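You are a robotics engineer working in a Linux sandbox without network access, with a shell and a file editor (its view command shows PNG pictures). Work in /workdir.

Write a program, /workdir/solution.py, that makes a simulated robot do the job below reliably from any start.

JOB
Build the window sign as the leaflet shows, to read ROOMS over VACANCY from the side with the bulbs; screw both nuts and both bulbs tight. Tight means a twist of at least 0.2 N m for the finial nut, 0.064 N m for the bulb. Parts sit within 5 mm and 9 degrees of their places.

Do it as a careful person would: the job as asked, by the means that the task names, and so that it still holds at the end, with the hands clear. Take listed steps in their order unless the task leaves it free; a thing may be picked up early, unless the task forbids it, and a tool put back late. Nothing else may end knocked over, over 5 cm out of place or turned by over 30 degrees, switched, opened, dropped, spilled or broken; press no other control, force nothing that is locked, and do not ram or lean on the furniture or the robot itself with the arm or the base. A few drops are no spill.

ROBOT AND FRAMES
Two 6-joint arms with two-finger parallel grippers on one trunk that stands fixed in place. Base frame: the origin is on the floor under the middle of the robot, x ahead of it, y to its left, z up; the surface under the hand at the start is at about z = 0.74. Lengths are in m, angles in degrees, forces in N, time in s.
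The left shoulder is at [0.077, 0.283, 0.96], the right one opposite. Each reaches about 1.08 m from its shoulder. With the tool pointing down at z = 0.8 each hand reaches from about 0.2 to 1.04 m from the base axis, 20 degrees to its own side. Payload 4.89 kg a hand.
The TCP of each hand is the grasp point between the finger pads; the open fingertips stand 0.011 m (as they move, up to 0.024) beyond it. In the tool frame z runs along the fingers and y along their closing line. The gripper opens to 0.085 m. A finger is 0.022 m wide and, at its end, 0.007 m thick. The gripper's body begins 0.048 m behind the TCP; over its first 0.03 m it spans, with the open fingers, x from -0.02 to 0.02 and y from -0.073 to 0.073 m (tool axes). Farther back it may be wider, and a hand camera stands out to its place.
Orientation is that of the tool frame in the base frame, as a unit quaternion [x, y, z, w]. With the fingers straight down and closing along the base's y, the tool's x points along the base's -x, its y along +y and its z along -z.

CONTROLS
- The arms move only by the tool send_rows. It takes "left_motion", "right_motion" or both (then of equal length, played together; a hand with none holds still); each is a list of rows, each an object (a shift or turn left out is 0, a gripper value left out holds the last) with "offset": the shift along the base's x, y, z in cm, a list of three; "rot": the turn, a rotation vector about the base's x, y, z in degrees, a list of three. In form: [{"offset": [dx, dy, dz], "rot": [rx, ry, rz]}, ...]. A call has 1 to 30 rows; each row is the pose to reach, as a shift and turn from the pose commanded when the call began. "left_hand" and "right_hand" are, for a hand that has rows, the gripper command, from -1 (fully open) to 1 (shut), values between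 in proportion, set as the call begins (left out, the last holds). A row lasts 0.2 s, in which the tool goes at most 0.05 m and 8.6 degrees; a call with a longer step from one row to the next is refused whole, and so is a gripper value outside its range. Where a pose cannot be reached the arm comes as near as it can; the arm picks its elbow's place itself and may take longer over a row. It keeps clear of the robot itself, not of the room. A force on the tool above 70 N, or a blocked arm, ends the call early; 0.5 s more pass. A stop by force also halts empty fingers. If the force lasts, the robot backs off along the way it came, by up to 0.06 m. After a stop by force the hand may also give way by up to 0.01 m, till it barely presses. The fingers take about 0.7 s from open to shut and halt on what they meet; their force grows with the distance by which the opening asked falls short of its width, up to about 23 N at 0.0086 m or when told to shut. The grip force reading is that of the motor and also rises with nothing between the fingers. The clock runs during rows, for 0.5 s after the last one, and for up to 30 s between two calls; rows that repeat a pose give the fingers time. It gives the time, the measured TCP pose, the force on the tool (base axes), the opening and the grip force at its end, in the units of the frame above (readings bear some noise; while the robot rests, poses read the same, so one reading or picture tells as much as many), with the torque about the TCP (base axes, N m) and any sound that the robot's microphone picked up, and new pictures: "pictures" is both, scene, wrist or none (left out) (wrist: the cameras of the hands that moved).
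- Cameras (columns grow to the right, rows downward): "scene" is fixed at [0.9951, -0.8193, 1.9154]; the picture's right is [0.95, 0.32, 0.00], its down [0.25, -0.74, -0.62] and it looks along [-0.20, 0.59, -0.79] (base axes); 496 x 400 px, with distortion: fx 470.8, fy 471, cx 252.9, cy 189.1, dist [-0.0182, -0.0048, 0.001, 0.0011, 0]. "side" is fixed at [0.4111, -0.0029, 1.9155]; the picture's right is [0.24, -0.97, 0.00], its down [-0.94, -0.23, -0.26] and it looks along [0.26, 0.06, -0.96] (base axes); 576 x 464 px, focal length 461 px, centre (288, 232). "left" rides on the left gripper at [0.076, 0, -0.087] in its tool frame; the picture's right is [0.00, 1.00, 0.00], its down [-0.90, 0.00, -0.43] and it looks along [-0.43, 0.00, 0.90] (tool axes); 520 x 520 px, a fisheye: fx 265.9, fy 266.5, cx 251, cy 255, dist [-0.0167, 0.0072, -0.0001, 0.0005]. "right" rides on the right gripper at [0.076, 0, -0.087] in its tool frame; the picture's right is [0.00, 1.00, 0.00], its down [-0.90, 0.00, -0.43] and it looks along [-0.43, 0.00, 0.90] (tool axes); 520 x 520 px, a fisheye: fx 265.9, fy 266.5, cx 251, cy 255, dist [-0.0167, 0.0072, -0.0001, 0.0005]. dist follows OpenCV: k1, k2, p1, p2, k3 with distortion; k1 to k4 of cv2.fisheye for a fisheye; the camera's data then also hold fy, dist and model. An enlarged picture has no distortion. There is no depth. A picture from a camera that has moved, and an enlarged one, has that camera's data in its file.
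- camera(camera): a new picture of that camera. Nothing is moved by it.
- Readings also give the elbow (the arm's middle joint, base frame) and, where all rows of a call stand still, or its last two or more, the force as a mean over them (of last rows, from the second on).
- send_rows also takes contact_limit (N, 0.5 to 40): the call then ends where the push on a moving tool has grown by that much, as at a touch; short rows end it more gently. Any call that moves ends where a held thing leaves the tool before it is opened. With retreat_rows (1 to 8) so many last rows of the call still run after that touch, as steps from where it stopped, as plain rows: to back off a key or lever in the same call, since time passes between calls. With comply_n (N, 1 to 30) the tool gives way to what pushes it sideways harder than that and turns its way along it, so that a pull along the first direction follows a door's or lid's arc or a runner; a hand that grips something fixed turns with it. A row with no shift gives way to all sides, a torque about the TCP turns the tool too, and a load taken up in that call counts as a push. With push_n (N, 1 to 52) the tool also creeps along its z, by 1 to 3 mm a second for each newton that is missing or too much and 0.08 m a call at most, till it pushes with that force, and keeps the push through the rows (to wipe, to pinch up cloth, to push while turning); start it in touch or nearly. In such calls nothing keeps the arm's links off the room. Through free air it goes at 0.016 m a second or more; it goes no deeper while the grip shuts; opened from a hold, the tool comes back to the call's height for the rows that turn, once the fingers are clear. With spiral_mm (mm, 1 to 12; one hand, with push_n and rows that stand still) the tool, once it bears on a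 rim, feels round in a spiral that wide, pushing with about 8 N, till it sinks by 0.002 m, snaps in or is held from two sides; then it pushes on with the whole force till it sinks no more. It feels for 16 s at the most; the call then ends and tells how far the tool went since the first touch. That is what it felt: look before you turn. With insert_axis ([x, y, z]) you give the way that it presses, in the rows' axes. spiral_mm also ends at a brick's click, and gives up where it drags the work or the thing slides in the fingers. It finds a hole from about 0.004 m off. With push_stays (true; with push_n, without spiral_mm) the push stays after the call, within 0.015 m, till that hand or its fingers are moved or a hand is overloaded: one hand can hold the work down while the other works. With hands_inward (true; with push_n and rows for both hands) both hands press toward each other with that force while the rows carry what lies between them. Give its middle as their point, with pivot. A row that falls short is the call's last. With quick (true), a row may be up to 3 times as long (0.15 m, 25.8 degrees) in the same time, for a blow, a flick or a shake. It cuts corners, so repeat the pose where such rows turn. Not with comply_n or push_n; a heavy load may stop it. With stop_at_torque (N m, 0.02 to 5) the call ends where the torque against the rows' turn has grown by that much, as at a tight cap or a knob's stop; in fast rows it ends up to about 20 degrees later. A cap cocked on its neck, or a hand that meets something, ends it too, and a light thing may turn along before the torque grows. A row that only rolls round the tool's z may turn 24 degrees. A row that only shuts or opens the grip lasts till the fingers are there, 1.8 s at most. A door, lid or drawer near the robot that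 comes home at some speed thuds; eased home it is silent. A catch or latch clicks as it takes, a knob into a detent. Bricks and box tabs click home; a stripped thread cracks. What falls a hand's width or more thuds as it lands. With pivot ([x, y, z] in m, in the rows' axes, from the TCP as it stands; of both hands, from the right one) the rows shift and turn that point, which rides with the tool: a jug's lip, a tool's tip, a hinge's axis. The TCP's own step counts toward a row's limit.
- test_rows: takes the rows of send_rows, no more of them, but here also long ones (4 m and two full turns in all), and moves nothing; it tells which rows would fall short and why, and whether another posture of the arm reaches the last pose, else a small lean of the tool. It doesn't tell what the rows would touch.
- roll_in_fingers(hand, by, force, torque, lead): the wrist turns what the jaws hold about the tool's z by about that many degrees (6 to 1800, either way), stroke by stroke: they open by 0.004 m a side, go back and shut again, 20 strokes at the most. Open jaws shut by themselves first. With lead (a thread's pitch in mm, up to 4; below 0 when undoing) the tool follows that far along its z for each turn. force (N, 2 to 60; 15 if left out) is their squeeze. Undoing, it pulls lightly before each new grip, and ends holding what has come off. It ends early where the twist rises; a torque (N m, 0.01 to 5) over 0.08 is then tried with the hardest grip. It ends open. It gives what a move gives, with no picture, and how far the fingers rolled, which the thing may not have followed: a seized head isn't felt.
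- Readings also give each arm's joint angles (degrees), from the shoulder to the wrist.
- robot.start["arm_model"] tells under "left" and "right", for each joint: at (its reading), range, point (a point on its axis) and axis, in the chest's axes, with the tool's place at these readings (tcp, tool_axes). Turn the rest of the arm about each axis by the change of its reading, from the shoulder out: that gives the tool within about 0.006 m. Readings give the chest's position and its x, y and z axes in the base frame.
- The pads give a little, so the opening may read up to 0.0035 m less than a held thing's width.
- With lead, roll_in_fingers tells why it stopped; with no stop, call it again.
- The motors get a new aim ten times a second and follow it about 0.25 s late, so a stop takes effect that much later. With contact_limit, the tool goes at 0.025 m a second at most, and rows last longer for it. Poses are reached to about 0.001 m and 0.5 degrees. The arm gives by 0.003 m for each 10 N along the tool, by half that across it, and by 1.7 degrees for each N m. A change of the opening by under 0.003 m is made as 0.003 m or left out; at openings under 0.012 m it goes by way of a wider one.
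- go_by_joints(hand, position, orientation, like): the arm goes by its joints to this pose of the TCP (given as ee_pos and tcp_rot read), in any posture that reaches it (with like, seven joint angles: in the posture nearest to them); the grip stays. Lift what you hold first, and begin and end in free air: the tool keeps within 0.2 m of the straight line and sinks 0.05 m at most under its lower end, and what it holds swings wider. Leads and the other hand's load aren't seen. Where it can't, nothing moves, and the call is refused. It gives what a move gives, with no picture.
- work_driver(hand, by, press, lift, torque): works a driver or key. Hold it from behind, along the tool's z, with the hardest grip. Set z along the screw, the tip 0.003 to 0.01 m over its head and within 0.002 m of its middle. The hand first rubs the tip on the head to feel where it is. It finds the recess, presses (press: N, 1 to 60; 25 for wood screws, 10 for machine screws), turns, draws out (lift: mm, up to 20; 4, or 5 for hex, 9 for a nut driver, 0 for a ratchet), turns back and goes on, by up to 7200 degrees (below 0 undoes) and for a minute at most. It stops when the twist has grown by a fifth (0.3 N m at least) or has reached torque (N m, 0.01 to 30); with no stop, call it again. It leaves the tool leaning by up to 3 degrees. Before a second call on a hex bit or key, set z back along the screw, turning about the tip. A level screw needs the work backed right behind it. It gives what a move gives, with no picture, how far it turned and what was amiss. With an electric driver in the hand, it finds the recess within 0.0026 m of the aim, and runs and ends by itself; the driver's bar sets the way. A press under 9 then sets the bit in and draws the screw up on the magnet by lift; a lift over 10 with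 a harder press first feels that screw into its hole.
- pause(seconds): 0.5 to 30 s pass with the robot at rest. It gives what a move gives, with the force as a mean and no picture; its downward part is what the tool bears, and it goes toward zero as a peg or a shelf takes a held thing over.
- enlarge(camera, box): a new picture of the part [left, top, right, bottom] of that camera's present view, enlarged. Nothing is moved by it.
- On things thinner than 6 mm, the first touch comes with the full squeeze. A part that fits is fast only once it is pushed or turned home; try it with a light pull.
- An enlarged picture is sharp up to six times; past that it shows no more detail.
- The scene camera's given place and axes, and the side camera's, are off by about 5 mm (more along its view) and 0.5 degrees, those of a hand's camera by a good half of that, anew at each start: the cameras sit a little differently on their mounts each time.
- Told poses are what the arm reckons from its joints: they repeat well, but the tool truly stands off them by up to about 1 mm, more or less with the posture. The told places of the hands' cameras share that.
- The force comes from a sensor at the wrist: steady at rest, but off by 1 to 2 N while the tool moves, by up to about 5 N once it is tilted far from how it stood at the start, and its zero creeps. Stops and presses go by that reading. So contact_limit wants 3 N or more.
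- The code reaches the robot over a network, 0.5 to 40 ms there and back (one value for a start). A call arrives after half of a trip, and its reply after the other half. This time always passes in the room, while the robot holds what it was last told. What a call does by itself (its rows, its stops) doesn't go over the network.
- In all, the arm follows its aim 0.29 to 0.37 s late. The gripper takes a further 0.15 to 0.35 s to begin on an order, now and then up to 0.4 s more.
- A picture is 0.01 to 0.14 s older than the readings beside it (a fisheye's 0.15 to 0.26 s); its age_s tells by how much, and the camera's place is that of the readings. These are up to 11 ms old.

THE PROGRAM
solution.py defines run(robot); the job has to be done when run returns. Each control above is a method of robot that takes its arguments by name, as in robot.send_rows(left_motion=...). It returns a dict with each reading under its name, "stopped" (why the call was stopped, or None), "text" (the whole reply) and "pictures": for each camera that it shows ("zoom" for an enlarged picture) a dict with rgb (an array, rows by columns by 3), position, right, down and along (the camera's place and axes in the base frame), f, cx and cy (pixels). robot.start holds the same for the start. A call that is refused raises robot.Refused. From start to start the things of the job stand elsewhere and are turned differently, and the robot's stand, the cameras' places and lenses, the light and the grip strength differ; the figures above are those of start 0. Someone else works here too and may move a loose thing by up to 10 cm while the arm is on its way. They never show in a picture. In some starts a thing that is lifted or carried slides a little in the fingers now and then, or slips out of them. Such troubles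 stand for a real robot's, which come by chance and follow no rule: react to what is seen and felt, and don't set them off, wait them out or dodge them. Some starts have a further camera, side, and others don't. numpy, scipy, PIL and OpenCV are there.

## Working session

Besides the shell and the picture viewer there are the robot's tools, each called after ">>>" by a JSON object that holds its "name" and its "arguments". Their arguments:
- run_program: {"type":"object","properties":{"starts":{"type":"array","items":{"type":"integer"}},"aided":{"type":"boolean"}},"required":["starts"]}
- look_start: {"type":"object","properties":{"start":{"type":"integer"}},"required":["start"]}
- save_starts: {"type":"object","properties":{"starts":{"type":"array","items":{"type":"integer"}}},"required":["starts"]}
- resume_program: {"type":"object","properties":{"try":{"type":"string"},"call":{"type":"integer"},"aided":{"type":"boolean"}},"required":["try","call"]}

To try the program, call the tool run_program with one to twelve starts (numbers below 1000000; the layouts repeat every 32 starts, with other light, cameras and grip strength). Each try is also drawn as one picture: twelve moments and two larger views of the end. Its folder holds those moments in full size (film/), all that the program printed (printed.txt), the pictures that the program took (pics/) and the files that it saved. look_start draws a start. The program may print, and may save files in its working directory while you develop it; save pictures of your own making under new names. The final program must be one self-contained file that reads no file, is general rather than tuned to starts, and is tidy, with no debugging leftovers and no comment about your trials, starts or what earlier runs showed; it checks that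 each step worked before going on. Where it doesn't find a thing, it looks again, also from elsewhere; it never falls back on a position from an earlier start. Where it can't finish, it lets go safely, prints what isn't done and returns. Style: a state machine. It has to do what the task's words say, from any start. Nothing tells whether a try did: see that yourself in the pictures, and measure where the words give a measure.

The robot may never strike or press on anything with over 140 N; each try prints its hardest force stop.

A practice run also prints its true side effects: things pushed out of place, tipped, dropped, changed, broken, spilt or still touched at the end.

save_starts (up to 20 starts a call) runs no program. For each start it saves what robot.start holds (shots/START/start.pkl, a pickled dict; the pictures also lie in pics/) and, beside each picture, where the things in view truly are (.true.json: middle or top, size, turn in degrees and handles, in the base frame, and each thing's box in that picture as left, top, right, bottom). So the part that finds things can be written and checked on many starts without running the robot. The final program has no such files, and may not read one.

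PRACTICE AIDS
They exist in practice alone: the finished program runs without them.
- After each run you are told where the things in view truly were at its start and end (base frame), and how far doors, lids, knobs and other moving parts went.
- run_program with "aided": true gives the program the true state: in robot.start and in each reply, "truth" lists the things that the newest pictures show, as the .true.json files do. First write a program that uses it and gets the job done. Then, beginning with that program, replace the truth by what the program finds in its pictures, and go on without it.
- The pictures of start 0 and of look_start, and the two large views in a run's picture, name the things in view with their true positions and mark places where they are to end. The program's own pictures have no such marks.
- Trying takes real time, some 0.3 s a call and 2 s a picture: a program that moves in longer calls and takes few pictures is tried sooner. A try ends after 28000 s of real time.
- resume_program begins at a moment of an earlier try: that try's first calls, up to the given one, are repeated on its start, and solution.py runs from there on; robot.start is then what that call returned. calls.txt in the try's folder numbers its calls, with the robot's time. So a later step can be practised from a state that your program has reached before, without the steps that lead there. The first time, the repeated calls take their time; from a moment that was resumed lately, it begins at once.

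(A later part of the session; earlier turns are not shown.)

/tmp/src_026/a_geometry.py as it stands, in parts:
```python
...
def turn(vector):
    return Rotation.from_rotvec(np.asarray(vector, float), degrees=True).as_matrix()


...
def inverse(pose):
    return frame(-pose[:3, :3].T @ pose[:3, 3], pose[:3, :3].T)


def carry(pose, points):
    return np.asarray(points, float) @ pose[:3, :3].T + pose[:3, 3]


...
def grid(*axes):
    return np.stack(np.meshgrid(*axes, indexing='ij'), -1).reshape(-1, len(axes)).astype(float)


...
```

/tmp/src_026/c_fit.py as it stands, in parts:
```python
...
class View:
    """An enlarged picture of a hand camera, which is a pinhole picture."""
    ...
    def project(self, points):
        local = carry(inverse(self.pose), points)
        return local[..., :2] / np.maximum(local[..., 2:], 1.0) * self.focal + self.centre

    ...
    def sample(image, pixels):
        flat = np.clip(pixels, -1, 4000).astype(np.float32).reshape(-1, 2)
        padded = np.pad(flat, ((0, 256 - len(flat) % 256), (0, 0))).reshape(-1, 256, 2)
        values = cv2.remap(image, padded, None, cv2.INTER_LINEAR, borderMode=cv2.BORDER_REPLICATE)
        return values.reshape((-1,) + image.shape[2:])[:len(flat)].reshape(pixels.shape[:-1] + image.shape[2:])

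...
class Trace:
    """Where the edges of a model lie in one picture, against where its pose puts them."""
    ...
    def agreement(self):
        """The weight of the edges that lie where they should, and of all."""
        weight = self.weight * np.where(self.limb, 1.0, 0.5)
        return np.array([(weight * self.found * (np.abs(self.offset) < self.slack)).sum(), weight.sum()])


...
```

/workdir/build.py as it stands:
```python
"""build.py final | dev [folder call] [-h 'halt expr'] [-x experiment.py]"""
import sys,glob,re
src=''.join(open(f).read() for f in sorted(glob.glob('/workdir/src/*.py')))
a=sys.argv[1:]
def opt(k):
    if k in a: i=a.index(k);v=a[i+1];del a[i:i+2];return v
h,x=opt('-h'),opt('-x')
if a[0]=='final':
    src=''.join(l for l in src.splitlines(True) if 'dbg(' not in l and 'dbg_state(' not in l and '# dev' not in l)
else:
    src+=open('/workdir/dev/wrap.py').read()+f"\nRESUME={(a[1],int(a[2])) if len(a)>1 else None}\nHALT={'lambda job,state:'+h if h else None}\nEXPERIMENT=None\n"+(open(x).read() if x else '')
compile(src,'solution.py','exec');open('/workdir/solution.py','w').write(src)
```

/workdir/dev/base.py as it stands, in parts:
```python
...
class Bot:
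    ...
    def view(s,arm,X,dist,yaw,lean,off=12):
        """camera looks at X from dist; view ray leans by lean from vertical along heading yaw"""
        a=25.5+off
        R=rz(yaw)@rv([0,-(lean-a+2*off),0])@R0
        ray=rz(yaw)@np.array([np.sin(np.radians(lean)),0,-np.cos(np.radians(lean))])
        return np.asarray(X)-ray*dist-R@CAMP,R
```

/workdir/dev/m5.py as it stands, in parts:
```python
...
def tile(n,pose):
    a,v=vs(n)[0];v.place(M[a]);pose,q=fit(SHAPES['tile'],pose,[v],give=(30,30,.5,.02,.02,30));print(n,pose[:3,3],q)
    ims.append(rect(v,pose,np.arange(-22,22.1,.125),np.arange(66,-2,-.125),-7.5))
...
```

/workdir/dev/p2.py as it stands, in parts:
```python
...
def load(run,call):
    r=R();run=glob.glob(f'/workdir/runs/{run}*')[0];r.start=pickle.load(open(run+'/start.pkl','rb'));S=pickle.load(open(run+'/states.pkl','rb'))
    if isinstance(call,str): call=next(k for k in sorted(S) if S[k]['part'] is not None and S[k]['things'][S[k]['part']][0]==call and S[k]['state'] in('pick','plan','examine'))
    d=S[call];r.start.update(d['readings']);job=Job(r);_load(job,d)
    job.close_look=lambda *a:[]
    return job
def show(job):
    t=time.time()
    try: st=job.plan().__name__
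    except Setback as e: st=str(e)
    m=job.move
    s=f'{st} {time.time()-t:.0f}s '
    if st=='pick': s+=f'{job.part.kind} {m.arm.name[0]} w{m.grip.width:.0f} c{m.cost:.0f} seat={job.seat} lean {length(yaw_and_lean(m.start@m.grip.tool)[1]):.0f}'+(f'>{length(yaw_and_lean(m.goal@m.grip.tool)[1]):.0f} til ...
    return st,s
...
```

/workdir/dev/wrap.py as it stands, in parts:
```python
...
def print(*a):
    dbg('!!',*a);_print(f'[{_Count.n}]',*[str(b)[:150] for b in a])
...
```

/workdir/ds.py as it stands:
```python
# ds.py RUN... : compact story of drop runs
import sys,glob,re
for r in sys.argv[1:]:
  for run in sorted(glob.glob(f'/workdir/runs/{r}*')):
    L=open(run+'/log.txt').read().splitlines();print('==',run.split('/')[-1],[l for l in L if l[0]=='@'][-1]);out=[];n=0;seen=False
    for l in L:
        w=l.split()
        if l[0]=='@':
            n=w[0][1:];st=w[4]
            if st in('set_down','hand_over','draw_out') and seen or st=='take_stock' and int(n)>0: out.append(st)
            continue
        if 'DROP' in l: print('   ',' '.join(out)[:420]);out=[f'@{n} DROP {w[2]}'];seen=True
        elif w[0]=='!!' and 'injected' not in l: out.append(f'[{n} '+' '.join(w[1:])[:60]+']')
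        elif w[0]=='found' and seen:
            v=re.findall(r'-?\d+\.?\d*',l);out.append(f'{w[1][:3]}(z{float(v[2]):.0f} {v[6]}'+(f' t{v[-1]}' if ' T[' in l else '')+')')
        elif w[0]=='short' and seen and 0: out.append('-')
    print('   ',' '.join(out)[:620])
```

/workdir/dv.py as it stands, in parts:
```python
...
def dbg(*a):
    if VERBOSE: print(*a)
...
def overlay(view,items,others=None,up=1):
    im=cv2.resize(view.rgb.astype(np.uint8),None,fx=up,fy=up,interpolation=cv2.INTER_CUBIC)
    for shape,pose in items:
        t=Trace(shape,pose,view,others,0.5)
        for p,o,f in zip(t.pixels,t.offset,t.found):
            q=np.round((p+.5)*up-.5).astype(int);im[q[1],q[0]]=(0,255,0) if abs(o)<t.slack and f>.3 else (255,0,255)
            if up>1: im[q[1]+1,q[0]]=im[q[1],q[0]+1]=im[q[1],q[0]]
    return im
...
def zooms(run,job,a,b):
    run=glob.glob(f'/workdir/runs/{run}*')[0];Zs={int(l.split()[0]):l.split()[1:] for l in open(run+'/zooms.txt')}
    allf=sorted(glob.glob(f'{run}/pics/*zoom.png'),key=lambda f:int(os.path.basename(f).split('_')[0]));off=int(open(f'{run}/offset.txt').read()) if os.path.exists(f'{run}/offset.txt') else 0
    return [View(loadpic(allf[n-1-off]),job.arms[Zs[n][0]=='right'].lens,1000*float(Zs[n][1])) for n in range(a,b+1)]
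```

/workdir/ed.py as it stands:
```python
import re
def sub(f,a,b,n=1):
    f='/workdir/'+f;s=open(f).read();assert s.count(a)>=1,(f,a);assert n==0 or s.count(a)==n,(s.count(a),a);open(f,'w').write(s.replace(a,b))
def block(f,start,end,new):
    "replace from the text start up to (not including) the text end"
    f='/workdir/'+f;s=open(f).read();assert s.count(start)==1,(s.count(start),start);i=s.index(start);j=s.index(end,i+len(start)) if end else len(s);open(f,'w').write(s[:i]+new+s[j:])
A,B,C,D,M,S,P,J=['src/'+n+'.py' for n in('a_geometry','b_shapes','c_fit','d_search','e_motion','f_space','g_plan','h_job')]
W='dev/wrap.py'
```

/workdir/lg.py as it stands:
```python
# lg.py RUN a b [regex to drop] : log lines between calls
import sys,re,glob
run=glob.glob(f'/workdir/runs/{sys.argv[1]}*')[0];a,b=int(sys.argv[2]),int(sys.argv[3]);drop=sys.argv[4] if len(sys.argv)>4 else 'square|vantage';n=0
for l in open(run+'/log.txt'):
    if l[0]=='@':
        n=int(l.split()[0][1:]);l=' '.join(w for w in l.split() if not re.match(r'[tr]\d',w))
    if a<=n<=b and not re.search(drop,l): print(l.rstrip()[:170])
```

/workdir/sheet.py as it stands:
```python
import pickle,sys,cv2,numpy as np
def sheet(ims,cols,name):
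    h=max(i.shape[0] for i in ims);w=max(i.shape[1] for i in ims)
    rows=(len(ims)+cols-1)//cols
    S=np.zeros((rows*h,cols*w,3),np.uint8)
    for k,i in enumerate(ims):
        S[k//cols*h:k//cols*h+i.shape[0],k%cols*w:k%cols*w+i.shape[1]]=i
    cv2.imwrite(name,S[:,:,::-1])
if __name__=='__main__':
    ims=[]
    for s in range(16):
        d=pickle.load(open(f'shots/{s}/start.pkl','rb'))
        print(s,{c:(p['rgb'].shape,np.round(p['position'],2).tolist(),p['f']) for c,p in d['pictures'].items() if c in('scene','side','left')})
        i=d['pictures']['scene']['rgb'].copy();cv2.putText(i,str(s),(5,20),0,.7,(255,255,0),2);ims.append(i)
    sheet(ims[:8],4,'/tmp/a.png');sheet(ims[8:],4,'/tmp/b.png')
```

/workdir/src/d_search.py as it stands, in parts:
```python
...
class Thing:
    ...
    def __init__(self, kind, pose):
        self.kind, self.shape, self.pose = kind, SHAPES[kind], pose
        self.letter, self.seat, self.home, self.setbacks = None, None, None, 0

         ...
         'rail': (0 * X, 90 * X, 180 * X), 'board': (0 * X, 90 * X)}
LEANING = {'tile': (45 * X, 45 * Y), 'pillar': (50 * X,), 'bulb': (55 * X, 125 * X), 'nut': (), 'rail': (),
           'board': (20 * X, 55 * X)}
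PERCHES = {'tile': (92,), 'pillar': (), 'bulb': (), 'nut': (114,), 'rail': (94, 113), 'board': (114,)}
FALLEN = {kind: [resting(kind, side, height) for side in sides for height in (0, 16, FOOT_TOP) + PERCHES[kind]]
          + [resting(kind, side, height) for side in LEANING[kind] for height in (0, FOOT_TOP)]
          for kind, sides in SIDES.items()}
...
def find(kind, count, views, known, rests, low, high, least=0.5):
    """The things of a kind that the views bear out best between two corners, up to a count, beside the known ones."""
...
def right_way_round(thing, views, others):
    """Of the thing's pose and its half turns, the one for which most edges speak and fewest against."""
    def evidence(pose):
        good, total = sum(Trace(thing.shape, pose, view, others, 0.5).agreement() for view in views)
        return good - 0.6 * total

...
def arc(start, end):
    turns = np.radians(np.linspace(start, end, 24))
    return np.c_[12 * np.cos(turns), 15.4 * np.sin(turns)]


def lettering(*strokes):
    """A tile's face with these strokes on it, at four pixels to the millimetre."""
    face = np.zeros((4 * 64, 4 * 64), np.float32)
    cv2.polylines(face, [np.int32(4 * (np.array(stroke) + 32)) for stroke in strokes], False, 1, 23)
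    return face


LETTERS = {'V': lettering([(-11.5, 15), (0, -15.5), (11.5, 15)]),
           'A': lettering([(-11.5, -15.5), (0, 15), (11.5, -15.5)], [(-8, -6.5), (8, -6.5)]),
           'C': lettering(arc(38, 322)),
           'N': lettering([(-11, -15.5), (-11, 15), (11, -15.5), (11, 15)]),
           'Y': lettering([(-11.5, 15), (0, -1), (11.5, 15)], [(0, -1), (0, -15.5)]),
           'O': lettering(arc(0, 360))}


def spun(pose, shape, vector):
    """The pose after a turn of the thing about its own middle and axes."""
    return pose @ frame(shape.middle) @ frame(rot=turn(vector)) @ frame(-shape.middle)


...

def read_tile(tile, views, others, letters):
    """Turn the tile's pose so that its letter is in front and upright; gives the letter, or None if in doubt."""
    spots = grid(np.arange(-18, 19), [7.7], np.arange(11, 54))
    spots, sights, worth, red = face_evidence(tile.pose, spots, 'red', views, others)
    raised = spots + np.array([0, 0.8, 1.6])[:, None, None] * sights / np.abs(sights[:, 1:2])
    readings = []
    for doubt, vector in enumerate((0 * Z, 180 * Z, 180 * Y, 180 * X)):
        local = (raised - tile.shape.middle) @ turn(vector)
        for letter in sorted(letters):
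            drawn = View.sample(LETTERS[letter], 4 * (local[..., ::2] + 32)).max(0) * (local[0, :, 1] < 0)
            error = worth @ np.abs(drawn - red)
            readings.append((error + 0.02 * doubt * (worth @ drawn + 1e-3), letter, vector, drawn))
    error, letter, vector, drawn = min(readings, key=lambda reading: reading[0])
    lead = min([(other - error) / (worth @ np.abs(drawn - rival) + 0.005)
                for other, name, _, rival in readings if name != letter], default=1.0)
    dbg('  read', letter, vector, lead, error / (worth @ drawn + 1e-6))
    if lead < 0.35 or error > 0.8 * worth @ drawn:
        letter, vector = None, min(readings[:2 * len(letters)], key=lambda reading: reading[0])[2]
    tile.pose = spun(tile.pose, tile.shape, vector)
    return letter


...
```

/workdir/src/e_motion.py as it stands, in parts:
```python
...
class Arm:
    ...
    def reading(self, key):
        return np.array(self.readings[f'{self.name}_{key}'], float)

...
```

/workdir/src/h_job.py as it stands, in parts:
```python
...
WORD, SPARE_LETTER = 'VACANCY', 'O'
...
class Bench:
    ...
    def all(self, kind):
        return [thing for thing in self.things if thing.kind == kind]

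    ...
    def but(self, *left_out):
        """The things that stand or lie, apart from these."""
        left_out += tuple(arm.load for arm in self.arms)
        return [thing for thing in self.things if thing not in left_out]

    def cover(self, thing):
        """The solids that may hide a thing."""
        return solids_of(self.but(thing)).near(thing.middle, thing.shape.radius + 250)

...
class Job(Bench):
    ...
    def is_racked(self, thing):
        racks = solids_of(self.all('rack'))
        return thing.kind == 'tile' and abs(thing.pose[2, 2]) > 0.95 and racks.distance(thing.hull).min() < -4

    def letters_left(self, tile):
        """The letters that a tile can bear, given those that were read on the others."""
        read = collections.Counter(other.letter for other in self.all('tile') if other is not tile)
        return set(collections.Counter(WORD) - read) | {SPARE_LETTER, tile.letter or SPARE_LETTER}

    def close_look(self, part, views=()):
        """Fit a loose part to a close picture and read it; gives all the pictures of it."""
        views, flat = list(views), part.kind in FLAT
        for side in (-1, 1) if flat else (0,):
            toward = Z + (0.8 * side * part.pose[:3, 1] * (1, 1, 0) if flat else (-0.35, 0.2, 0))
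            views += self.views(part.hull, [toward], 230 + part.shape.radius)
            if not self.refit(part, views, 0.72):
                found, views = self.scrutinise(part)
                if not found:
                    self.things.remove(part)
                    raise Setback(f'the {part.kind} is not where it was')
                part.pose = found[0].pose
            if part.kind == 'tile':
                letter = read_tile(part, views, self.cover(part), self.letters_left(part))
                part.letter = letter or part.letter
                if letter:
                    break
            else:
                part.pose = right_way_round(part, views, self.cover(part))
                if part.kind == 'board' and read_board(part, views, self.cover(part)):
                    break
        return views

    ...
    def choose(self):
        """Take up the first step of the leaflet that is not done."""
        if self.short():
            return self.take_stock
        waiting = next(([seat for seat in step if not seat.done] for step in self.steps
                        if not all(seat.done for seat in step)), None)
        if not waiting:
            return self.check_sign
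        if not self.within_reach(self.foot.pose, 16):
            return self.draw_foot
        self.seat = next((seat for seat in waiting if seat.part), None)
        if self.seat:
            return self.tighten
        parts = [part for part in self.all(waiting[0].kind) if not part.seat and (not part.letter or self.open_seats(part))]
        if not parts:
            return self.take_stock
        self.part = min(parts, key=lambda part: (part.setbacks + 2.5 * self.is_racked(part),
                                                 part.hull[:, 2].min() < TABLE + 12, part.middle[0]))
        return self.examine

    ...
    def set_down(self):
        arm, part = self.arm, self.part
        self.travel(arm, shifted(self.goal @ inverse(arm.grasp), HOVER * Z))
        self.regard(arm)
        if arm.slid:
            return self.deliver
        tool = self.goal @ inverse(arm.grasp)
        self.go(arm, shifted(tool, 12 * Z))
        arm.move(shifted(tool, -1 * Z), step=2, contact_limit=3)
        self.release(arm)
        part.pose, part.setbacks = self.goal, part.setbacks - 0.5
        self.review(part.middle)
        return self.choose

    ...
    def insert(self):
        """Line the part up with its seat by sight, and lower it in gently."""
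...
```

```bash
cd /workdir && python lg.py 028_start72 407 560 'square|vantage|regard|sight|peck|lowered|height|gone \(\)|round|shut|refit|@.*(choose|pick|deliver|set_down)' | cut -c1-170 | head -24; echo; python lg.py 028_start74 700 860 'square|vantage|sight|peck|lowered|height|gone \(\)|@.*(choose)' | cut -c1-150 | grep -A28 "examine rail" | head -40
```

```text
@407 p140 examine tile
  read C [0 180 0] 0.30 0.30
  read C [0 180 0] 0.26 0.35
@416 p143 plan tile
  plan left None 0.80 pick (-60.82,[0 0 -0]) place [662 0 740] (-30.00,[0 -0 0]) [0 0 36]
@433 p147 examine tile
  read C [0 180 0] 0.30 0.26
  read C [0 180 0] 0.25 0.31
@440 p150 plan tile
  plan left None 0.22 pick (-29.78,[0 0 -0]) place [662 0 740] (-30.00,[0 -0 0]) [0 0 36]
@457 p154 examine tile
  read C [0 180 0] 0.31 0.26
  read C [0 180 0] 0.23 0.33
@464 p157 plan tile
  plan left None 0.21 pick (-29.25,[0 0 -0]) place [662 0 740] (-30.00,[0 -0 0]) [0 0 36]
@481 p161 examine tile
  read C [0 180 0] 0.29 0.26
  read C [0 180 0] 0.20 0.36
@488 p164 plan tile
  plan left None 0.23 pick (-30.24,[0 0 -0]) place [662 0 740] (-30.00,[0 -0 0]) [0 0 36]
@505 p168 examine tile
  read C [0 180 0] 0.30 0.26
  read C [0 180 0] 0.22 0.32
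@512 p171 plan tile

@724 p235 examine rail
  refit rail [657.78 -119.73 749.79] [-0.34 0.69 0.14] [0 -0 -0.12] 0.99 T[0.4 1 -0.1] -89/0
  round 240.40 (286.96,286.66,252.45)
@728 p237 plan rail
  note plan B (left,32.00,False) 179.79
@728 p237 pick rail
  refit rail [657.11 -119.18 750.03] [1 0.04 -0.9] [-0 0 -0.03] 0.99 T[1.1 0.9 -0.9] -89/0
  shut 32.00 [-0.2 0.3 0.6] 27.00
  regard [-0 0.44 -0.6] [0.01 0.03 0.16] 0.98 0.98 32.00
@736 p239 deliver rail
@736 p239 hand_over rail
  regard [0 0.08 0.39] [0 0.21 -0.02] 0.97 0.97 32.00
  shut 20.00 [0.2 -1.1 0.6] 26.80
  regard [-0.66 0.23 0.65] [0.02 -0.31 0] 0.96 0.96 20.00
@746 p241 deliver rail
@748 p241 hand_over rail
  regard [-0.41 -0.25 0.4] [0.08 -0.06 -0.1] 0.98 0.98 20.00
  shut 32.00 [-1.8 -1 -0.5] 25.90
  regard [-0 0.48 -0.18] [0.01 -0.03 0.26] 0.61 0.61 32.00
@759 p243 deliver rail
@760 p243 set_down rail
  regard [0 -0.01 0.31] [0 0.18 -0.04] 0.63 0.63 32.00
@772 p245 examine rail
  refit rail [698 -150 750] [0.36 0.93 -0.01] [0 -0 0.32] 0.89 T[1.4 -0.1 -0] 90/180
  round 189.24 (288.16,288.16,191.44)
@776 p247 plan rail
  note plan B (left,32.00,False) 179.67
@776 p247 pick rail
  refit rail [698.16 -149.03 749.96] [0.16 0.01 -0.42] [-0 0 -0.07] 0.99 T[1.3 -0 -0.5] 90/180
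  shut 32.00 [-0.3 0.4 0.5] 26.30
  regard [-0 0.47 -0.5] [0.01 0.2 0.05] 0.98 0.98 32.00
@786 p249 deliver rail
@786 p249 hand_over rail
  regard [-0 0.04 -0.23] [0 -0.01 0.08] 0.98 0.98 32.00
  shut 20.00 [-1.6 -2.7 0.6] 26.40
  regard [-0.04 0.2 0.07] [0.03 -0.05 -0.03] 0.96 0.96 20.00
@797 p251 deliver rail
@798 p251 hand_over rail
  regard [-0.1 -0.09 0.17] [0 -0.18 -0.01] 0.99 0.99 20.00
  shut 32.00 [-2.3 0.2 1.8] 26.90
```

```bash
cd /workdir && cat > /tmp/t.py <<'E'
import sys;sys.path.insert(0,'/workdir/dev');sys.path.insert(0,'/workdir')
from p2 import *
import pickle
def face(view,pose,y=-7.7):
    g=grid(np.arange(68,-4,-0.2),np.arange(-24,24,0.2));pts=np.c_[g[:,1],np.full(len(g),y),g[:,0]]
    im=View.sample(view.rgb.astype(np.float32),view.project(carry(pose,pts))).reshape(360,240,3).astype(np.uint8)
    im[[20,180,340],::4]=(0,0,255);im[::4,[20,120,220]]=(0,0,255);return im
ims=[]
for run,call,ps in [('028_start72',416,(142,143))]+[('028_start7%d'%s,'N',None) for s in (2,3,5)]+[('028_start75',L,None) for L in 'CA']:
    S=pickle.load(open(glob.glob(f'/workdir/runs/{run}*')[0]+'/states.pkl','rb'))
    if isinstance(call,str):
        call=next(k for k in sorted(S) if S[k]['state']=='pick' and S[k]['things'][S[k]['part']][2]==call);ps=(S[call]['pics'],)*2
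    job=load(run,call)
    for v in zooms(run,job,*ps):
        side=np.sign(carry(inverse(job.part.pose),v.eye)[1]);ims.append(face(v,job.part.pose,side*6.5))
sheet(ims,7,'/tmp/a.png')
E
python /tmp/t.py
```

```text
(no output)
```

View /tmp/a.png

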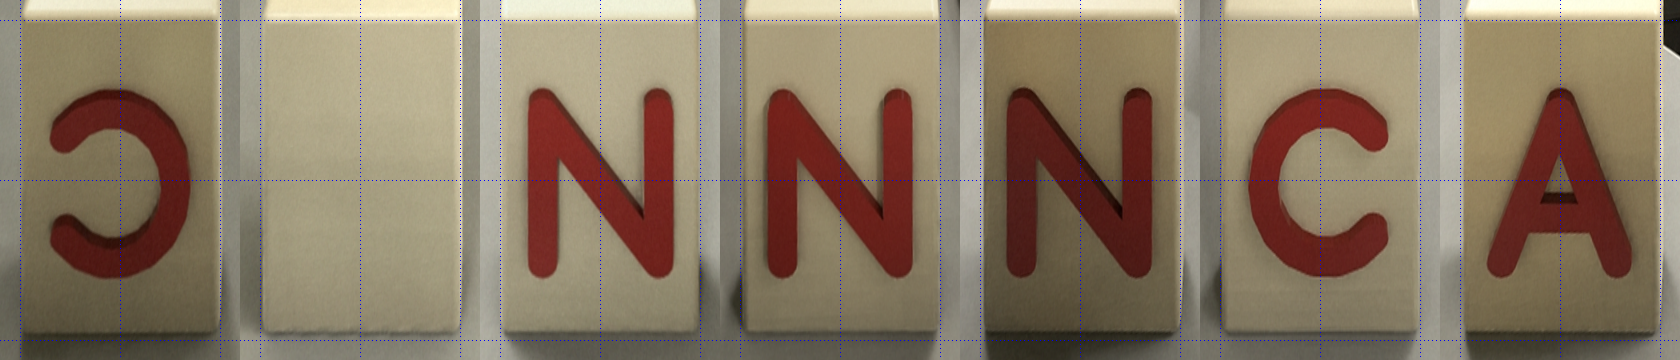

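```bash
cd /workdir && cat > /tmp/e.py <<'E'
from ed import *
sub(D,"sum(Trace(thing.shape, pose, view, others, 0.5).agreement() for view in views)\n        return good - 0.6","sum(Trace(thing.shape, pose, view, others, 0.5, most=10000).agreement() for view in views)\n        return good - 0.6")
block(D,"    readings = []\n","    tile.pose = spun(tile.pose","""    readings = []
    for doubt, vector in enumerate((0 * Z, 180 * Z, 180 * Y, 180 * X)):
        local = (raised - tile.shape.middle) @ turn(vector)
        for letter in sorted(letters):
            drawn = View.sample(LETTERS[letter], 4 * (local[..., ::2] + 32)).max(0) * (local[0, :, 1] < 0)
            error = worth @ np.abs(drawn - red)
            readings.append(Reading(error + 0.02 * doubt * (worth @ drawn + 1e-3), error, letter, vector, drawn))
    _, error, letter, vector, drawn = min(readings, key=lambda reading: reading.rank)
    lead = min([(rival.error - error) / (worth @ np.abs(drawn - rival.drawn) + 0.005)
                for rival in readings if rival.letter != letter], default=1.0)
    dbg('  read', letter, vector, lead, error / (worth @ drawn + 1e-6))
    if lead < least or error >= 0.8 * worth @ drawn:
        letter, vector = None, min(readings[:2 * len(letters)], key=lambda reading: reading.rank).vector
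""")
sub(D,"def read_tile(tile, views, others, letters):","def read_tile(tile, views, others, letters, least=0.35):")
sub(D,"""           'O': lettering(arc(0, 360))}
""","""           'O': lettering(arc(0, 360))}
Reading = collections.namedtuple('Reading', 'rank error letter vector drawn')
""")
sub(D,"'nut': (), 'rail': (),\n           'board': (20 * X, 55 * X)}","'nut': (),\n           'rail': (6 * Y, 15 * Y), 'board': (20 * X, 55 * X)}")
block(J,"    def letters_left(","    def close_look(",'''    def letters_left(self, tile):
        """The letters that a tile can bear, given those that were read on the others."""
        others = [other for other in self.all('tile') if other is not tile]
        letters = set(collections.Counter(WORD) - collections.Counter(other.letter for other in others))
        if not letters or not any(other.letter == SPARE_LETTER and self.is_racked(other) for other in others):
            letters.add(SPARE_LETTER)
        return letters | {tile.letter} - {None}

''')
sub(J,"letter = read_tile(part, views, self.cover(part), self.letters_left(part))","letter = read_tile(part, views, self.cover(part), self.letters_left(part), 0.35 - 0.08 * part.moves)")
sub(D,"self.letter, self.seat, self.home, self.setbacks = None, None, None, 0","self.letter, self.seat, self.home, self.setbacks, self.moves = None, None, None, 0, 0")
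sub(J,"part.pose, part.setbacks = self.goal, part.setbacks - 0.5","part.pose, part.moves = self.goal, part.moves + 1")
sub(J,"(part.setbacks + 2.5 * self.is_racked(part),","(part.setbacks + 2.5 * self.is_racked(part) - 0.5 * (0 < part.moves < 6),")
E
python /tmp/e.py; cat > /tmp/t.py <<'E'
import sys;sys.path.insert(0,'/workdir/dev');sys.path.insert(0,'/workdir')
from p2 import *
import dv;dv.VERBOSE=True
job=load('028_start72',416);print(read_tile(job.part,zooms('028_start72',job,141,143),job.cover(job.part),LETTERS))
for call,ps in((728,(236,237)),(776,(246,247))):
    job=load('028_start74',call);right_way_round(job.part,zooms('028_start74',job,*ps),job.cover(job.part))
E
python /tmp/t.py; python lg.py 028_start73 641 700 'square|vantage|sight|peck|lowered|height|gone \(\)|@.*(choose)' | cut -c1-150 | head
```

```text
  read C [  0. 180.   0.] 0.42661008815540935 0.30632459837109394
C
  round 430.6299999999999 [np.float64(505.78), np.float64(505.4), np.float64(429.80000000000007)]
  round 431.9 [np.float64(381.7066627025605), np.float64(382.7464172410964), np.float64(432.5799999999999)]
@641 p218 approach rail
  SOUND (heard: thud)
  note DROP rail None [662.02 24.83 1019.81]
!! approach: dropped (injected)
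@644 p218 recover rail
  short of rail (([413 190 750],0.11),([499 254 750],0.11),([450 205 750],0.07))
  found rail [607.81 21.16 838.46] [84.26 38.82 42.64] 0.41 T[-7.2 -0.8 35.5] 52/16
  short of rail (([609 17 831],0.47),([620 42 838],0.40),([609 22 844],0.37))
@662 p225 take_stock rail
  short of rail (([493 -132 750],0.25),([578 453 750],0.24),([576 258 750],0.20))
```

```bash
cd /workdir && cat > /tmp/t.py <<'E'
import sys;sys.path.insert(0,'/workdir/dev');sys.path.insert(0,'/workdir')
from p2 import *
import dv;dv.VERBOSE=True
job=load('028_start73',662)
for ps,lo,hi in(((219,222),(400,-275),(960,325)),((223,225),(560,-25),(655,65))):
    t=time.time();vs=zooms('028_start73',job,*ps)
    f=find('rail',1,vs,job.but(),FALLEN['rail'],np.array(lo),np.array(hi),0.25);print(time.time()-t)
sheet([overlay(v,[(f[0].shape,f[0].pose)]) for v in vs],3,'/tmp/a.png')
job.things+=f;job.part=f[0];dv.VERBOSE=True;print(show(job))
E
python /tmp/t.py
```

```text
  found rail [615.36  21.68 801.51] [  16.75    8.16 -127.19] 0.8656457671193295 
25.360780954360962
  found rail [615.39  22.01 801.5 ] [  16.75    8.15 -127.21] 0.9487042479294684 
12.928986549377441
  plan right rail 7.046027378296268 pick (np.float64(51.91347026604995), array([ 0., -0.,  0.])) place [712.32   7.84 832.88] (np.float64(86.2446801439869), array([-14.98,   0.98,   0.  ])) [-2.07  0.    2.27]
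('pick', 'pick 2s rail r w32 c7 seat=rail lean 0>15 tilt>0')
```

View /tmp/a.png

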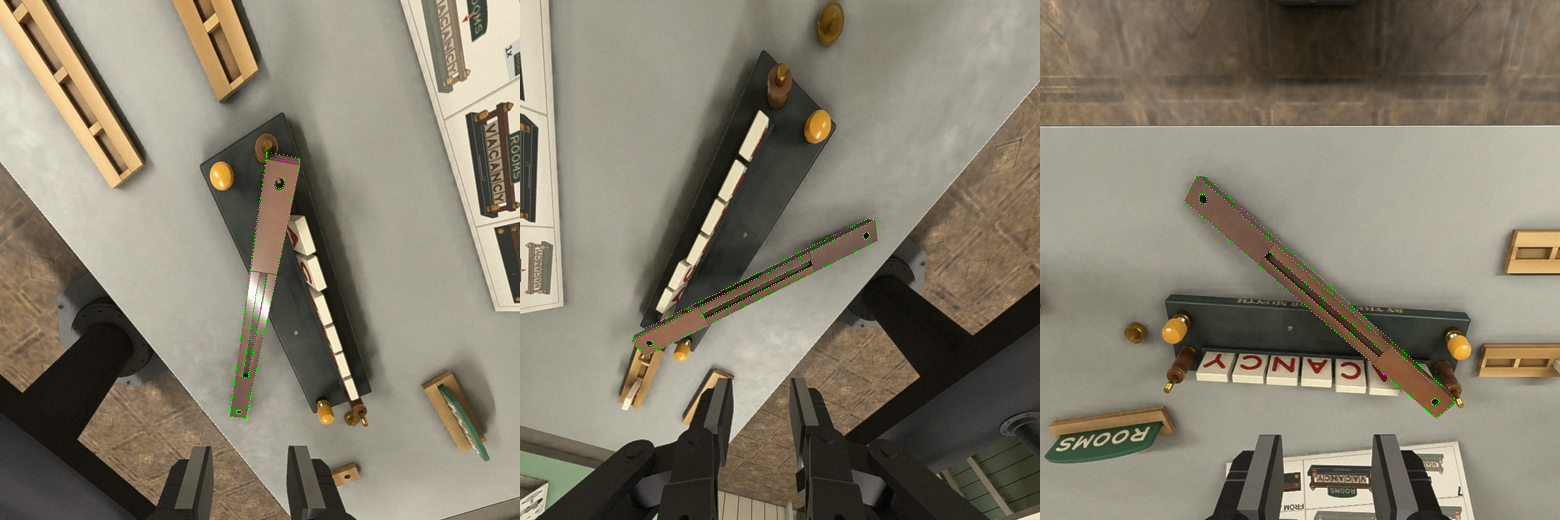

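```bash
cd /workdir && sed -i "s/^SEED=1;KINDS=.*/SEED=2;KINDS={'tile':(8,2),'bulb':(2,1),'pillar':(2,1),'nut':(2,1),'rail':(1,1),'board':(1,1)}/" dev/drop.py && python build.py dev -x dev/drop.py -h "_Count.n>1450"
```

```text
(no output)
```

>>> {"name": "run_program", "arguments": {"starts": [76,77,78,79], "aided": true}}

```text
start 76: the program ran to its end; ended at 1691 s after 873 calls; force stops 0; side effects: none; picture: runs/029_start76/film.png
truly, at the start (base frame, m): sign foot middle [0.797, 0.004, 0.803], turned -93.0 degrees; letter v tile middle [1.011, 0.288, 0.772], turned -14.0 degrees; letter a tile middle [0.668, 0.21, 0.772], turned 47.0 degrees; letter c tile middle [0.903, 0.457, 0.772], turned -132.0 degrees; letter a tile middle [0.756, 0.409, 0.772], turned -28.0 degrees; letter n tile middle [0.772, 0.561, 0.772], turned -59.0 degrees; letter c tile middle [0.952, 0.265, 0.772], turned -68.0 degrees; letter y tile middle [0.906, 0.17, 0.772], turned 32.0 degrees; top rail middle [0.585, 0.027, 0.75], turned -90.0 degrees; rooms board middle [0.925, -0.348, 0.786], turned -95.0 degrees; pillar middle [0.85, -0.315, 0.773], turned 146.0 degrees; pillar middle [0.9, -0.201, 0.773], turned 96.0 degrees; finial nut middle [0.694, -0.015, 0.754], turned 86.0 degrees; bulb middle [0.715, -0.284, 0.752], turned -126.0 degrees; finial nut middle [0.796, -0.321, 0.754], turned -106.0 degrees; bulb middle [0.628, -0.018, 0.752], turned -174.0 degrees
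truly, at the end (base frame, m): sign foot middle [0.797, 0.004, 0.803], turned -92.0 degrees; letter v tile middle [0.822, 0.137, 0.8], turned -92.0 degrees; letter a tile middle [0.817, 0.003, 0.8], turned -92.0 degrees; letter c tile middle [0.818, 0.048, 0.8], turned -93.0 degrees; letter a tile middle [0.821, 0.093, 0.8], turned -92.0 degrees; letter n tile middle [0.814, -0.043, 0.8], turned -92.0 degrees; letter c tile middle [0.812, -0.088, 0.8], turned -92.0 degrees; letter y tile middle [0.81, -0.132, 0.8], turned -93.0 degrees; top rail middle [0.818, 0.003, 0.844], turned -92.0 degrees; rooms board middle [0.818, 0.004, 0.883], turned -92.0 degrees; pillar middle [0.81, -0.179, 0.801], turned 167.0 degrees; pillar middle [0.825, 0.184, 0.801], turned 75.0 degrees; finial nut middle [0.809, -0.179, 0.876], turned 81.0 degrees; bulb middle [0.773, 0.187, 0.801], turned -118.0 degrees; finial nut middle [0.825, 0.185, 0.876], turned 143.0 degrees; bulb middle [0.757, -0.177, 0.801], turned -7.0 degrees
[97] approach: dropped (injected)
[311] approach: dropped (injected)
[400] approach: dropped (injected)
[522] approach: dropped (injected)
[607] approach: dropped (injected)
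[718] approach: dropped (injected)
[782] approach: dropped (injected)
[873] The sign is built.
real 960 calls 873 pics 289

start 77: the program ran to its end; ended at 3617 s after 1452 calls; force stops 0; side effects: none; picture: runs/029_start77/film.png
truly, at the start (base frame, m): sign foot middle [0.693, -0.026, 0.803], turned -89.0 degrees; letter v tile middle [0.708, 0.451, 0.772], turned 123.0 degrees; letter a tile middle [0.483, 0.214, 0.772], turned -43.0 degrees; letter c tile middle [0.65, 0.25, 0.772], turned 171.0 degrees; letter a tile middle [0.575, 0.455, 0.772], turned -14.0 degrees; letter n tile middle [0.835, 0.218, 0.772], turned 112.0 degrees; letter c tile middle [0.671, 0.296, 0.772], turned 83.0 degrees; letter y tile middle [0.497, 0.398, 0.772], turned 118.0 degrees; top rail middle [0.538, -0.025, 0.75], turned -109.0 degrees; rooms board middle [0.768, -0.385, 0.786], turned -90.0 degrees; pillar middle [0.827, -0.306, 0.773], turned 137.0 degrees; pillar middle [0.68, -0.267, 0.773], turned -160.0 degrees; finial nut middle [0.814, -0.074, 0.754], turned -38.0 degrees; bulb middle [0.699, -0.324, 0.752], turned 133.0 degrees; finial nut middle [0.624, -0.547, 0.754], turned 69.0 degrees; bulb middle [0.839, -0.375, 0.752], turned -77.0 degrees
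truly, at the end (base frame, m): sign foot middle [0.692, -0.026, 0.803], turned -89.0 degrees; letter v tile middle [0.71, 0.11, 0.8], turned -89.0 degrees; letter a tile middle [0.711, -0.026, 0.8], turned -89.0 degrees; letter c tile middle [0.71, 0.02, 0.8], turned -90.0 degrees; letter a tile middle [0.711, 0.064, 0.8], turned -89.0 degrees; letter n tile middle [0.711, -0.071, 0.8], turned -89.0 degrees; letter c tile middle [0.712, -0.116, 0.8], turned -90.0 degrees; letter y tile middle [0.712, -0.161, 0.8], turned -89.0 degrees; top rail middle [0.712, -0.027, 0.844], turned -89.0 degrees; rooms board middle [0.541, 0.005, 0.744], turned -92.0 degrees; pillar middle [0.711, 0.156, 0.801], turned -152.0 degrees; pillar middle [0.714, -0.207, 0.801], turned -48.0 degrees; finial nut middle [0.71, 0.156, 0.876], turned -8.0 degrees; bulb middle [0.662, -0.208, 0.801], turned -123.0 degrees; finial nut middle [0.714, -0.208, 0.876], turned 120.0 degrees; bulb middle [0.658, 0.156, 0.801], turned -130.0 degrees
[75] approach: dropped (injected)
[85] inspect: the right bulb does not sit
[331] approach: dropped (injected)
[393] approach: dropped (injected)
[600] approach: dropped (injected)
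[609] inspect: the right pillar does not sit
[759] pick: stopped in row 3 (right hand): the held thing left the tool; the commanded pose is now the measured one
[786] approach: dropped (injected)
[843] approach: dropped (injected)
[933] approach: dropped (injected)
[957] pick: the board is not where it was
[978] pick: the fingers missed the board
[1004] pick: the board is not where it was
[1027] pick: the fingers missed the board
[1084] pick: the fingers missed the board
[1141] pick: the fingers missed the board
[1171] pick: the fingers missed the board
[1209] pick: stopped in row 3 (left hand): the held thing left the tool; the commanded pose is now the measured one
[1225] hand_over: the board has left the fingers
[1266] pick: the fingers missed the board
[1317] pick: the fingers missed the board
[1346] pick: the fingers missed the board
[1402] pick: the fingers missed the board
[1429] pick: the fingers missed the board
[1452] pick: the board is not where it was
[1452] halted
real 2454 calls 1452 pics 495

start 78: the program ran to its end; ended at 2334 s after 1086 calls; force stops 0; side effects: none; picture: runs/029_start78/film.png
truly, at the start (base frame, m): sign foot middle [0.724, -0.039, 0.803], turned -91.0 degrees; letter v tile middle [0.829, -0.057, 0.772], turned -33.0 degrees; letter a tile middle [0.487, 0.198, 0.772], turned -143.0 degrees; letter c tile middle [0.5, 0.36, 0.772], turned -37.0 degrees; letter a tile middle [0.648, 0.289, 0.772], turned 134.0 degrees; letter n tile middle [0.84, 0.248, 0.772], turned 62.0 degrees; letter c tile middle [0.856, 0.156, 0.772], turned 25.0 degrees; letter y tile middle [0.623, 0.431, 0.772], turned -61.0 degrees; top rail middle [0.546, -0.061, 0.75], turned 81.0 degrees; rooms board middle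 [0.862, -0.339, 0.786], turned -113.0 degrees; pillar middle [0.535, -0.342, 0.773], turned 74.0 degrees; pillar middle [0.626, -0.113, 0.773], turned 163.0 degrees; finial nut middle [0.591, -0.354, 0.754], turned -109.0 degrees; bulb middle [0.578, -0.532, 0.752], turned 141.0 degrees; finial nut middle [0.748, -0.327, 0.754], turned -149.0 degrees; bulb middle [0.475, -0.424, 0.752], turned -46.0 degrees
truly, at the end (base frame, m): sign foot middle [0.724, -0.039, 0.803], turned -91.0 degrees; letter v tile middle [0.746, 0.095, 0.8], turned -91.0 degrees; letter a tile middle [0.746, 0.051, 0.8], turned -91.0 degrees; letter c tile middle [0.742, -0.13, 0.8], turned -92.0 degrees; letter a tile middle [0.743, -0.039, 0.8], turned -91.0 degrees; letter n tile middle [0.743, -0.085, 0.8], turned -91.0 degrees; letter c tile middle [0.744, 0.006, 0.8], turned -92.0 degrees; letter y tile middle [0.74, -0.174, 0.8], turned -91.0 degrees; top rail middle [0.744, -0.038, 0.844], turned 89.0 degrees; rooms board middle [0.744, -0.038, 0.883], turned -91.0 degrees; pillar middle [0.74, -0.221, 0.801], turned 154.0 degrees; pillar middle [0.748, 0.143, 0.801], turned -102.0 degrees; finial nut middle [0.74, -0.221, 0.876], turned -1.0 degrees; bulb middle [0.688, -0.22, 0.801], turned -107.0 degrees; finial nut middle [0.748, 0.143, 0.876], turned -57.0 degrees; bulb middle [0.696, 0.144, 0.801], turned -132.0 degrees
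[146] approach: dropped (injected)
[157] inspect: the right bulb does not sit
[311] approach: dropped (injected)
[414] approach: dropped (injected)
[443] pick: stopped in row 3 (left hand): the held thing left the tool; the commanded pose is now the measured one
[473] pick: stopped in row 3 (left hand): the held thing left the tool; the commanded pose is now the measured one
[488] set_down: the tile has left the fingers
[519] pick: stopped in row 3 (left hand): the held thing left the tool; the commanded pose is now the measured one
[779] approach: dropped (injected)
[842] approach: dropped (injected)
[909] approach: dropped (injected)
[996] approach: dropped (injected)
[1086] The sign is built.
real 1464 calls 1086 pics 370

start 79: the program ran to its end; ended at 920 s after 473 calls; force stops 0; side effects: none; picture: runs/029_start79/film.png
truly, at the start (base frame, m): sign foot middle [0.854, -0.007, 0.803], turned -89.0 degrees; letter v tile middle [0.643, 0.343, 0.772], turned 129.0 degrees; letter a tile middle [0.796, 0.261, 0.772], turned -53.0 degrees; letter c tile middle [0.686, 0.507, 0.772], turned -159.0 degrees; letter a tile middle [0.949, 0.198, 0.772], turned -135.0 degrees; letter n tile middle [0.763, 0.492, 0.772], turned 18.0 degrees; letter c tile middle [0.791, 0.374, 0.772], turned 34.0 degrees; letter y tile middle [0.741, 0.097, 0.772], turned -66.0 degrees; top rail middle [0.667, -0.041, 0.75], turned -86.0 degrees; rooms board middle [0.982, -0.343, 0.786], turned -73.0 degrees; pillar middle [0.667, -0.338, 0.773], turned 122.0 degrees; pillar middle [0.733, -0.182, 0.773], turned 101.0 degrees; finial nut middle [0.832, -0.3, 0.754], turned -169.0 degrees; bulb middle [1.01, -0.203, 0.752], turned 78.0 degrees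; finial nut middle [0.691, -0.46, 0.754], turned -14.0 degrees; bulb middle [0.837, -0.429, 0.752], turned -14.0 degrees
truly, at the end (base frame, m): sign foot middle [0.854, -0.007, 0.803], turned -89.0 degrees; letter v tile middle [0.871, 0.128, 0.8], turned -89.0 degrees; letter a tile middle [0.871, 0.083, 0.8], turned -89.0 degrees; letter c tile middle [0.873, 0.038, 0.8], turned -89.0 degrees; letter a tile middle [0.818, 0.031, 0.775], turned -93.0 degrees; letter n tile middle [0.875, -0.052, 0.8], turned -89.0 degrees; letter c tile middle [0.876, -0.097, 0.8], turned -89.0 degrees; letter y tile middle [0.877, -0.141, 0.8], turned -89.0 degrees; top rail middle [0.667, -0.041, 0.75], turned -86.0 degrees; rooms board middle [0.982, -0.343, 0.786], turned -73.0 degrees; pillar middle [0.667, -0.338, 0.773], turned 122.0 degrees; pillar middle [0.733, -0.182, 0.773], turned 101.0 degrees; finial nut middle [0.832, -0.3, 0.754], turned -169.0 degrees; bulb middle [0.818, 0.174, 0.801], turned -100.0 degrees; finial nut middle [0.691, -0.46, 0.754], turned -14.0 degrees; bulb middle [0.826, -0.19, 0.801], turned 117.0 degrees
[107] approach: dropped (injected)
[196] approach: dropped (injected)
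[471] approach: dropped (injected)
[473] inspect: there is no free way for the hand
[473] recover: there is no free way for the hand
[473] recover: there is no free way for the hand
[473] recover: there is no free way for the hand
[473] recover: there is no free way for the hand
[473] recover: there is no free way for the hand
[473] recover: there is no free way for the hand
[473] recover: there is no free way for the hand
[473] recover: there is no free way for the hand
[473] recover: there is no free way for the hand
[473] recover: there is no free way for the hand
[473] recover: there is no free way for the hand
[473] recover: there is no free way for the hand
[473] recover: there is no free way for the hand
[473] recover: there is no free way for the hand
[473] recover: there is no free way for the hand
[473] recover: there is no free way for the hand
[473] recover: there is no free way for the hand
[473] recover: there is no free way for the hand
[473] recover: there is no free way for the hand
[473] recover: there is no free way for the hand
[473] recover: there is no free way for the hand
[473] recover: there is no free way for the hand
[473] recover: there is no free way for the hand
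[473] recover: there is no free way for the hand
[473] recover: there is no free way for the hand
[473] recover: there is no free way for the hand
[473] recover: there is no free way for the hand
[473] Stopping: too many attempts failed
[473] The right hand stays where it is: there is no free way for the hand
[473] Not done: tile A, left pillar, right pillar, rail, left nut, right nut, board
real 525 calls 473 pics 159
```

```bash
cd /workdir && python ds.py 029 | cut -c1-330; python lg.py 029_start79 466 473 'square|vantage' | cut -c1-150 | head -14
```

```text
== 029_start76 @873 p289 t1691 r959 check_sign board 
    
    @94 DROP bulb bul(z753 0.90 t93)
    @308 DROP tile til(z758 0.97 t61) til(z793 0.46 t61) til(z852 0.43 t0) til(z759 0.69 t61) set_down
    @397 DROP tile til(z762 0.96 t90) til(z746 0.59 t90) til(z838 0.48 t0) til(z762 0.95 t90) set_down
    @519 DROP pillar pil(z773 0.88 t0)
    @604 DROP rail rai(z750 0.71 t180) hand_over hand_over
    @715 DROP nut nut(z754 0.80 t0)
    @779 DROP board boa(z756 0.86 t109) boa(z758 0.67 t109) hand_over [873 The sign is built.]
== 029_start77 @1452 p495 t3617 r2454 recover board 
    
    @72 DROP bulb [77 inspect: the right bulb does not sit] bul(z753 0.78 t91) set_down set_down bul(z753 0.82 t93) set_down
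    @328 DROP tile til(z747 0.91 t90) til(z776 0.50 t0) til(z762 0.41 t90) til(z746 0.93 t90) set_down
    @390 DROP tile til(z760 0.98 t65) til(z798 0.69 t0) til(z788 0.48 t0) til(z761 0.89 t65) set_down
    @597 DROP pillar [601 inspect: the right pillar does not sit] pil(z750 0.72 t90) pil(z755 0.56 t90) pil(z763 0.51 t90) pil(z749 0.76 t90) set_down pil(z749 0.78 t90) [752 pick: stopped in row 3 (right hand): the held thing left the] rai(z750 0.75 t0)
    @783 DROP rail rai(z750 0.79 t0)
    @840 DROP nut nut(z770 0.86 t0) nut(z770 0.84 t0)
    @930 DROP board boa(z758 0.65 t101) boa(z757 0.90 t101) [955 pick: the board is not where it was] [972 pick: the fingers missed the board] boa(z755 0.82 t107) boa(z755 0.95 t107) [1000 pick: the board is not where it was] [1019 pick: the fingers missed the board] boa(z744 0.90 t90) boa(z772 0.33 t90) boa(z760 0.30 t90) boa(z
== 029_start78 @1086 p370 t2334 r1464 check_sign board 
    take_stock
    @142 DROP bulb [148 inspect: the right bulb does not sit] bul(z780 0.90 t93) bul(z779 0.90 t93) set_down bul(z750 0.90 t93)
    @308 DROP tile til(z803 0.70 t0) til(z746 0.66 t90) til(z852 0.42 t0) til(z746 0.95 t90) set_down
    @411 DROP tile til(z760 0.94 t90) til(z793 0.35 t0) til(z864 0.33 t0) til(z760 0.96 t90) [436 pick: stopped in row 3 (left hand): the held thing left the ] til(z760 0.91 t90) til(z800 0.64 t0) til(z803 0.41 t0) til(z760 0.94 t90) [466 pick: stopped in row 3 (left hand): the held thing left the ] set_down [487 set_down: the t
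    @776 DROP pillar pil(z749 0.71 t90) pil(z779 0.42 t90) pil(z779 0.39 t90) pil(z749 0.66 t90)
    @839 DROP rail rai(z769 0.92 t14) rai(z766 0.38 t14) rai(z768 0.90 t14)
    @906 DROP nut nut(z754 0.83 t0)
    @993 DROP board boa(z776 0.46 t90) boa(z774 0.33 t90) boa(z744 0.92 t90) hand_over [1086 The sign is built.]
== 029_start79 @473 p159 t920 r524 recover tile A
    
    @104 DROP bulb bul(z753 0.85 t93) set_down
    @193 DROP tile til(z778 0.76 t0) til(z778 0.53 t62) til(z759 0.95 t62) set_down set_down
    @467 DROP tile [472 inspect: there is no free way for the hand] [473 recover: there is no free way for the hand] [473 recover: there is no free way for the hand] [473 recover: there is no free way for the hand] [473 recover: there is no free way for the hand] [473 recover: there is no free way for the hand] [473 recover: the
@467 p158 deliver tile A
@467 p158 approach tile A
  SOUND (heard: thud)
  TRUE 470 letter a tile [818 31 775] -93.00 90
  note DROP tile A [874.02 32.21 891.45]
!! approach: dropped (injected)
@471 p158 recover tile A
@472 p158 inspect tile A
  gauge tile A [0.04 0.21 6.7] [-1.85 0.15 -0.29] 0.64
!! inspect: there is no free way for the hand
@473 p159 recover tile A
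!! recover: there is no free way for the hand
@473 p159 recover tile A
!! recover: there is no free way for the hand
```

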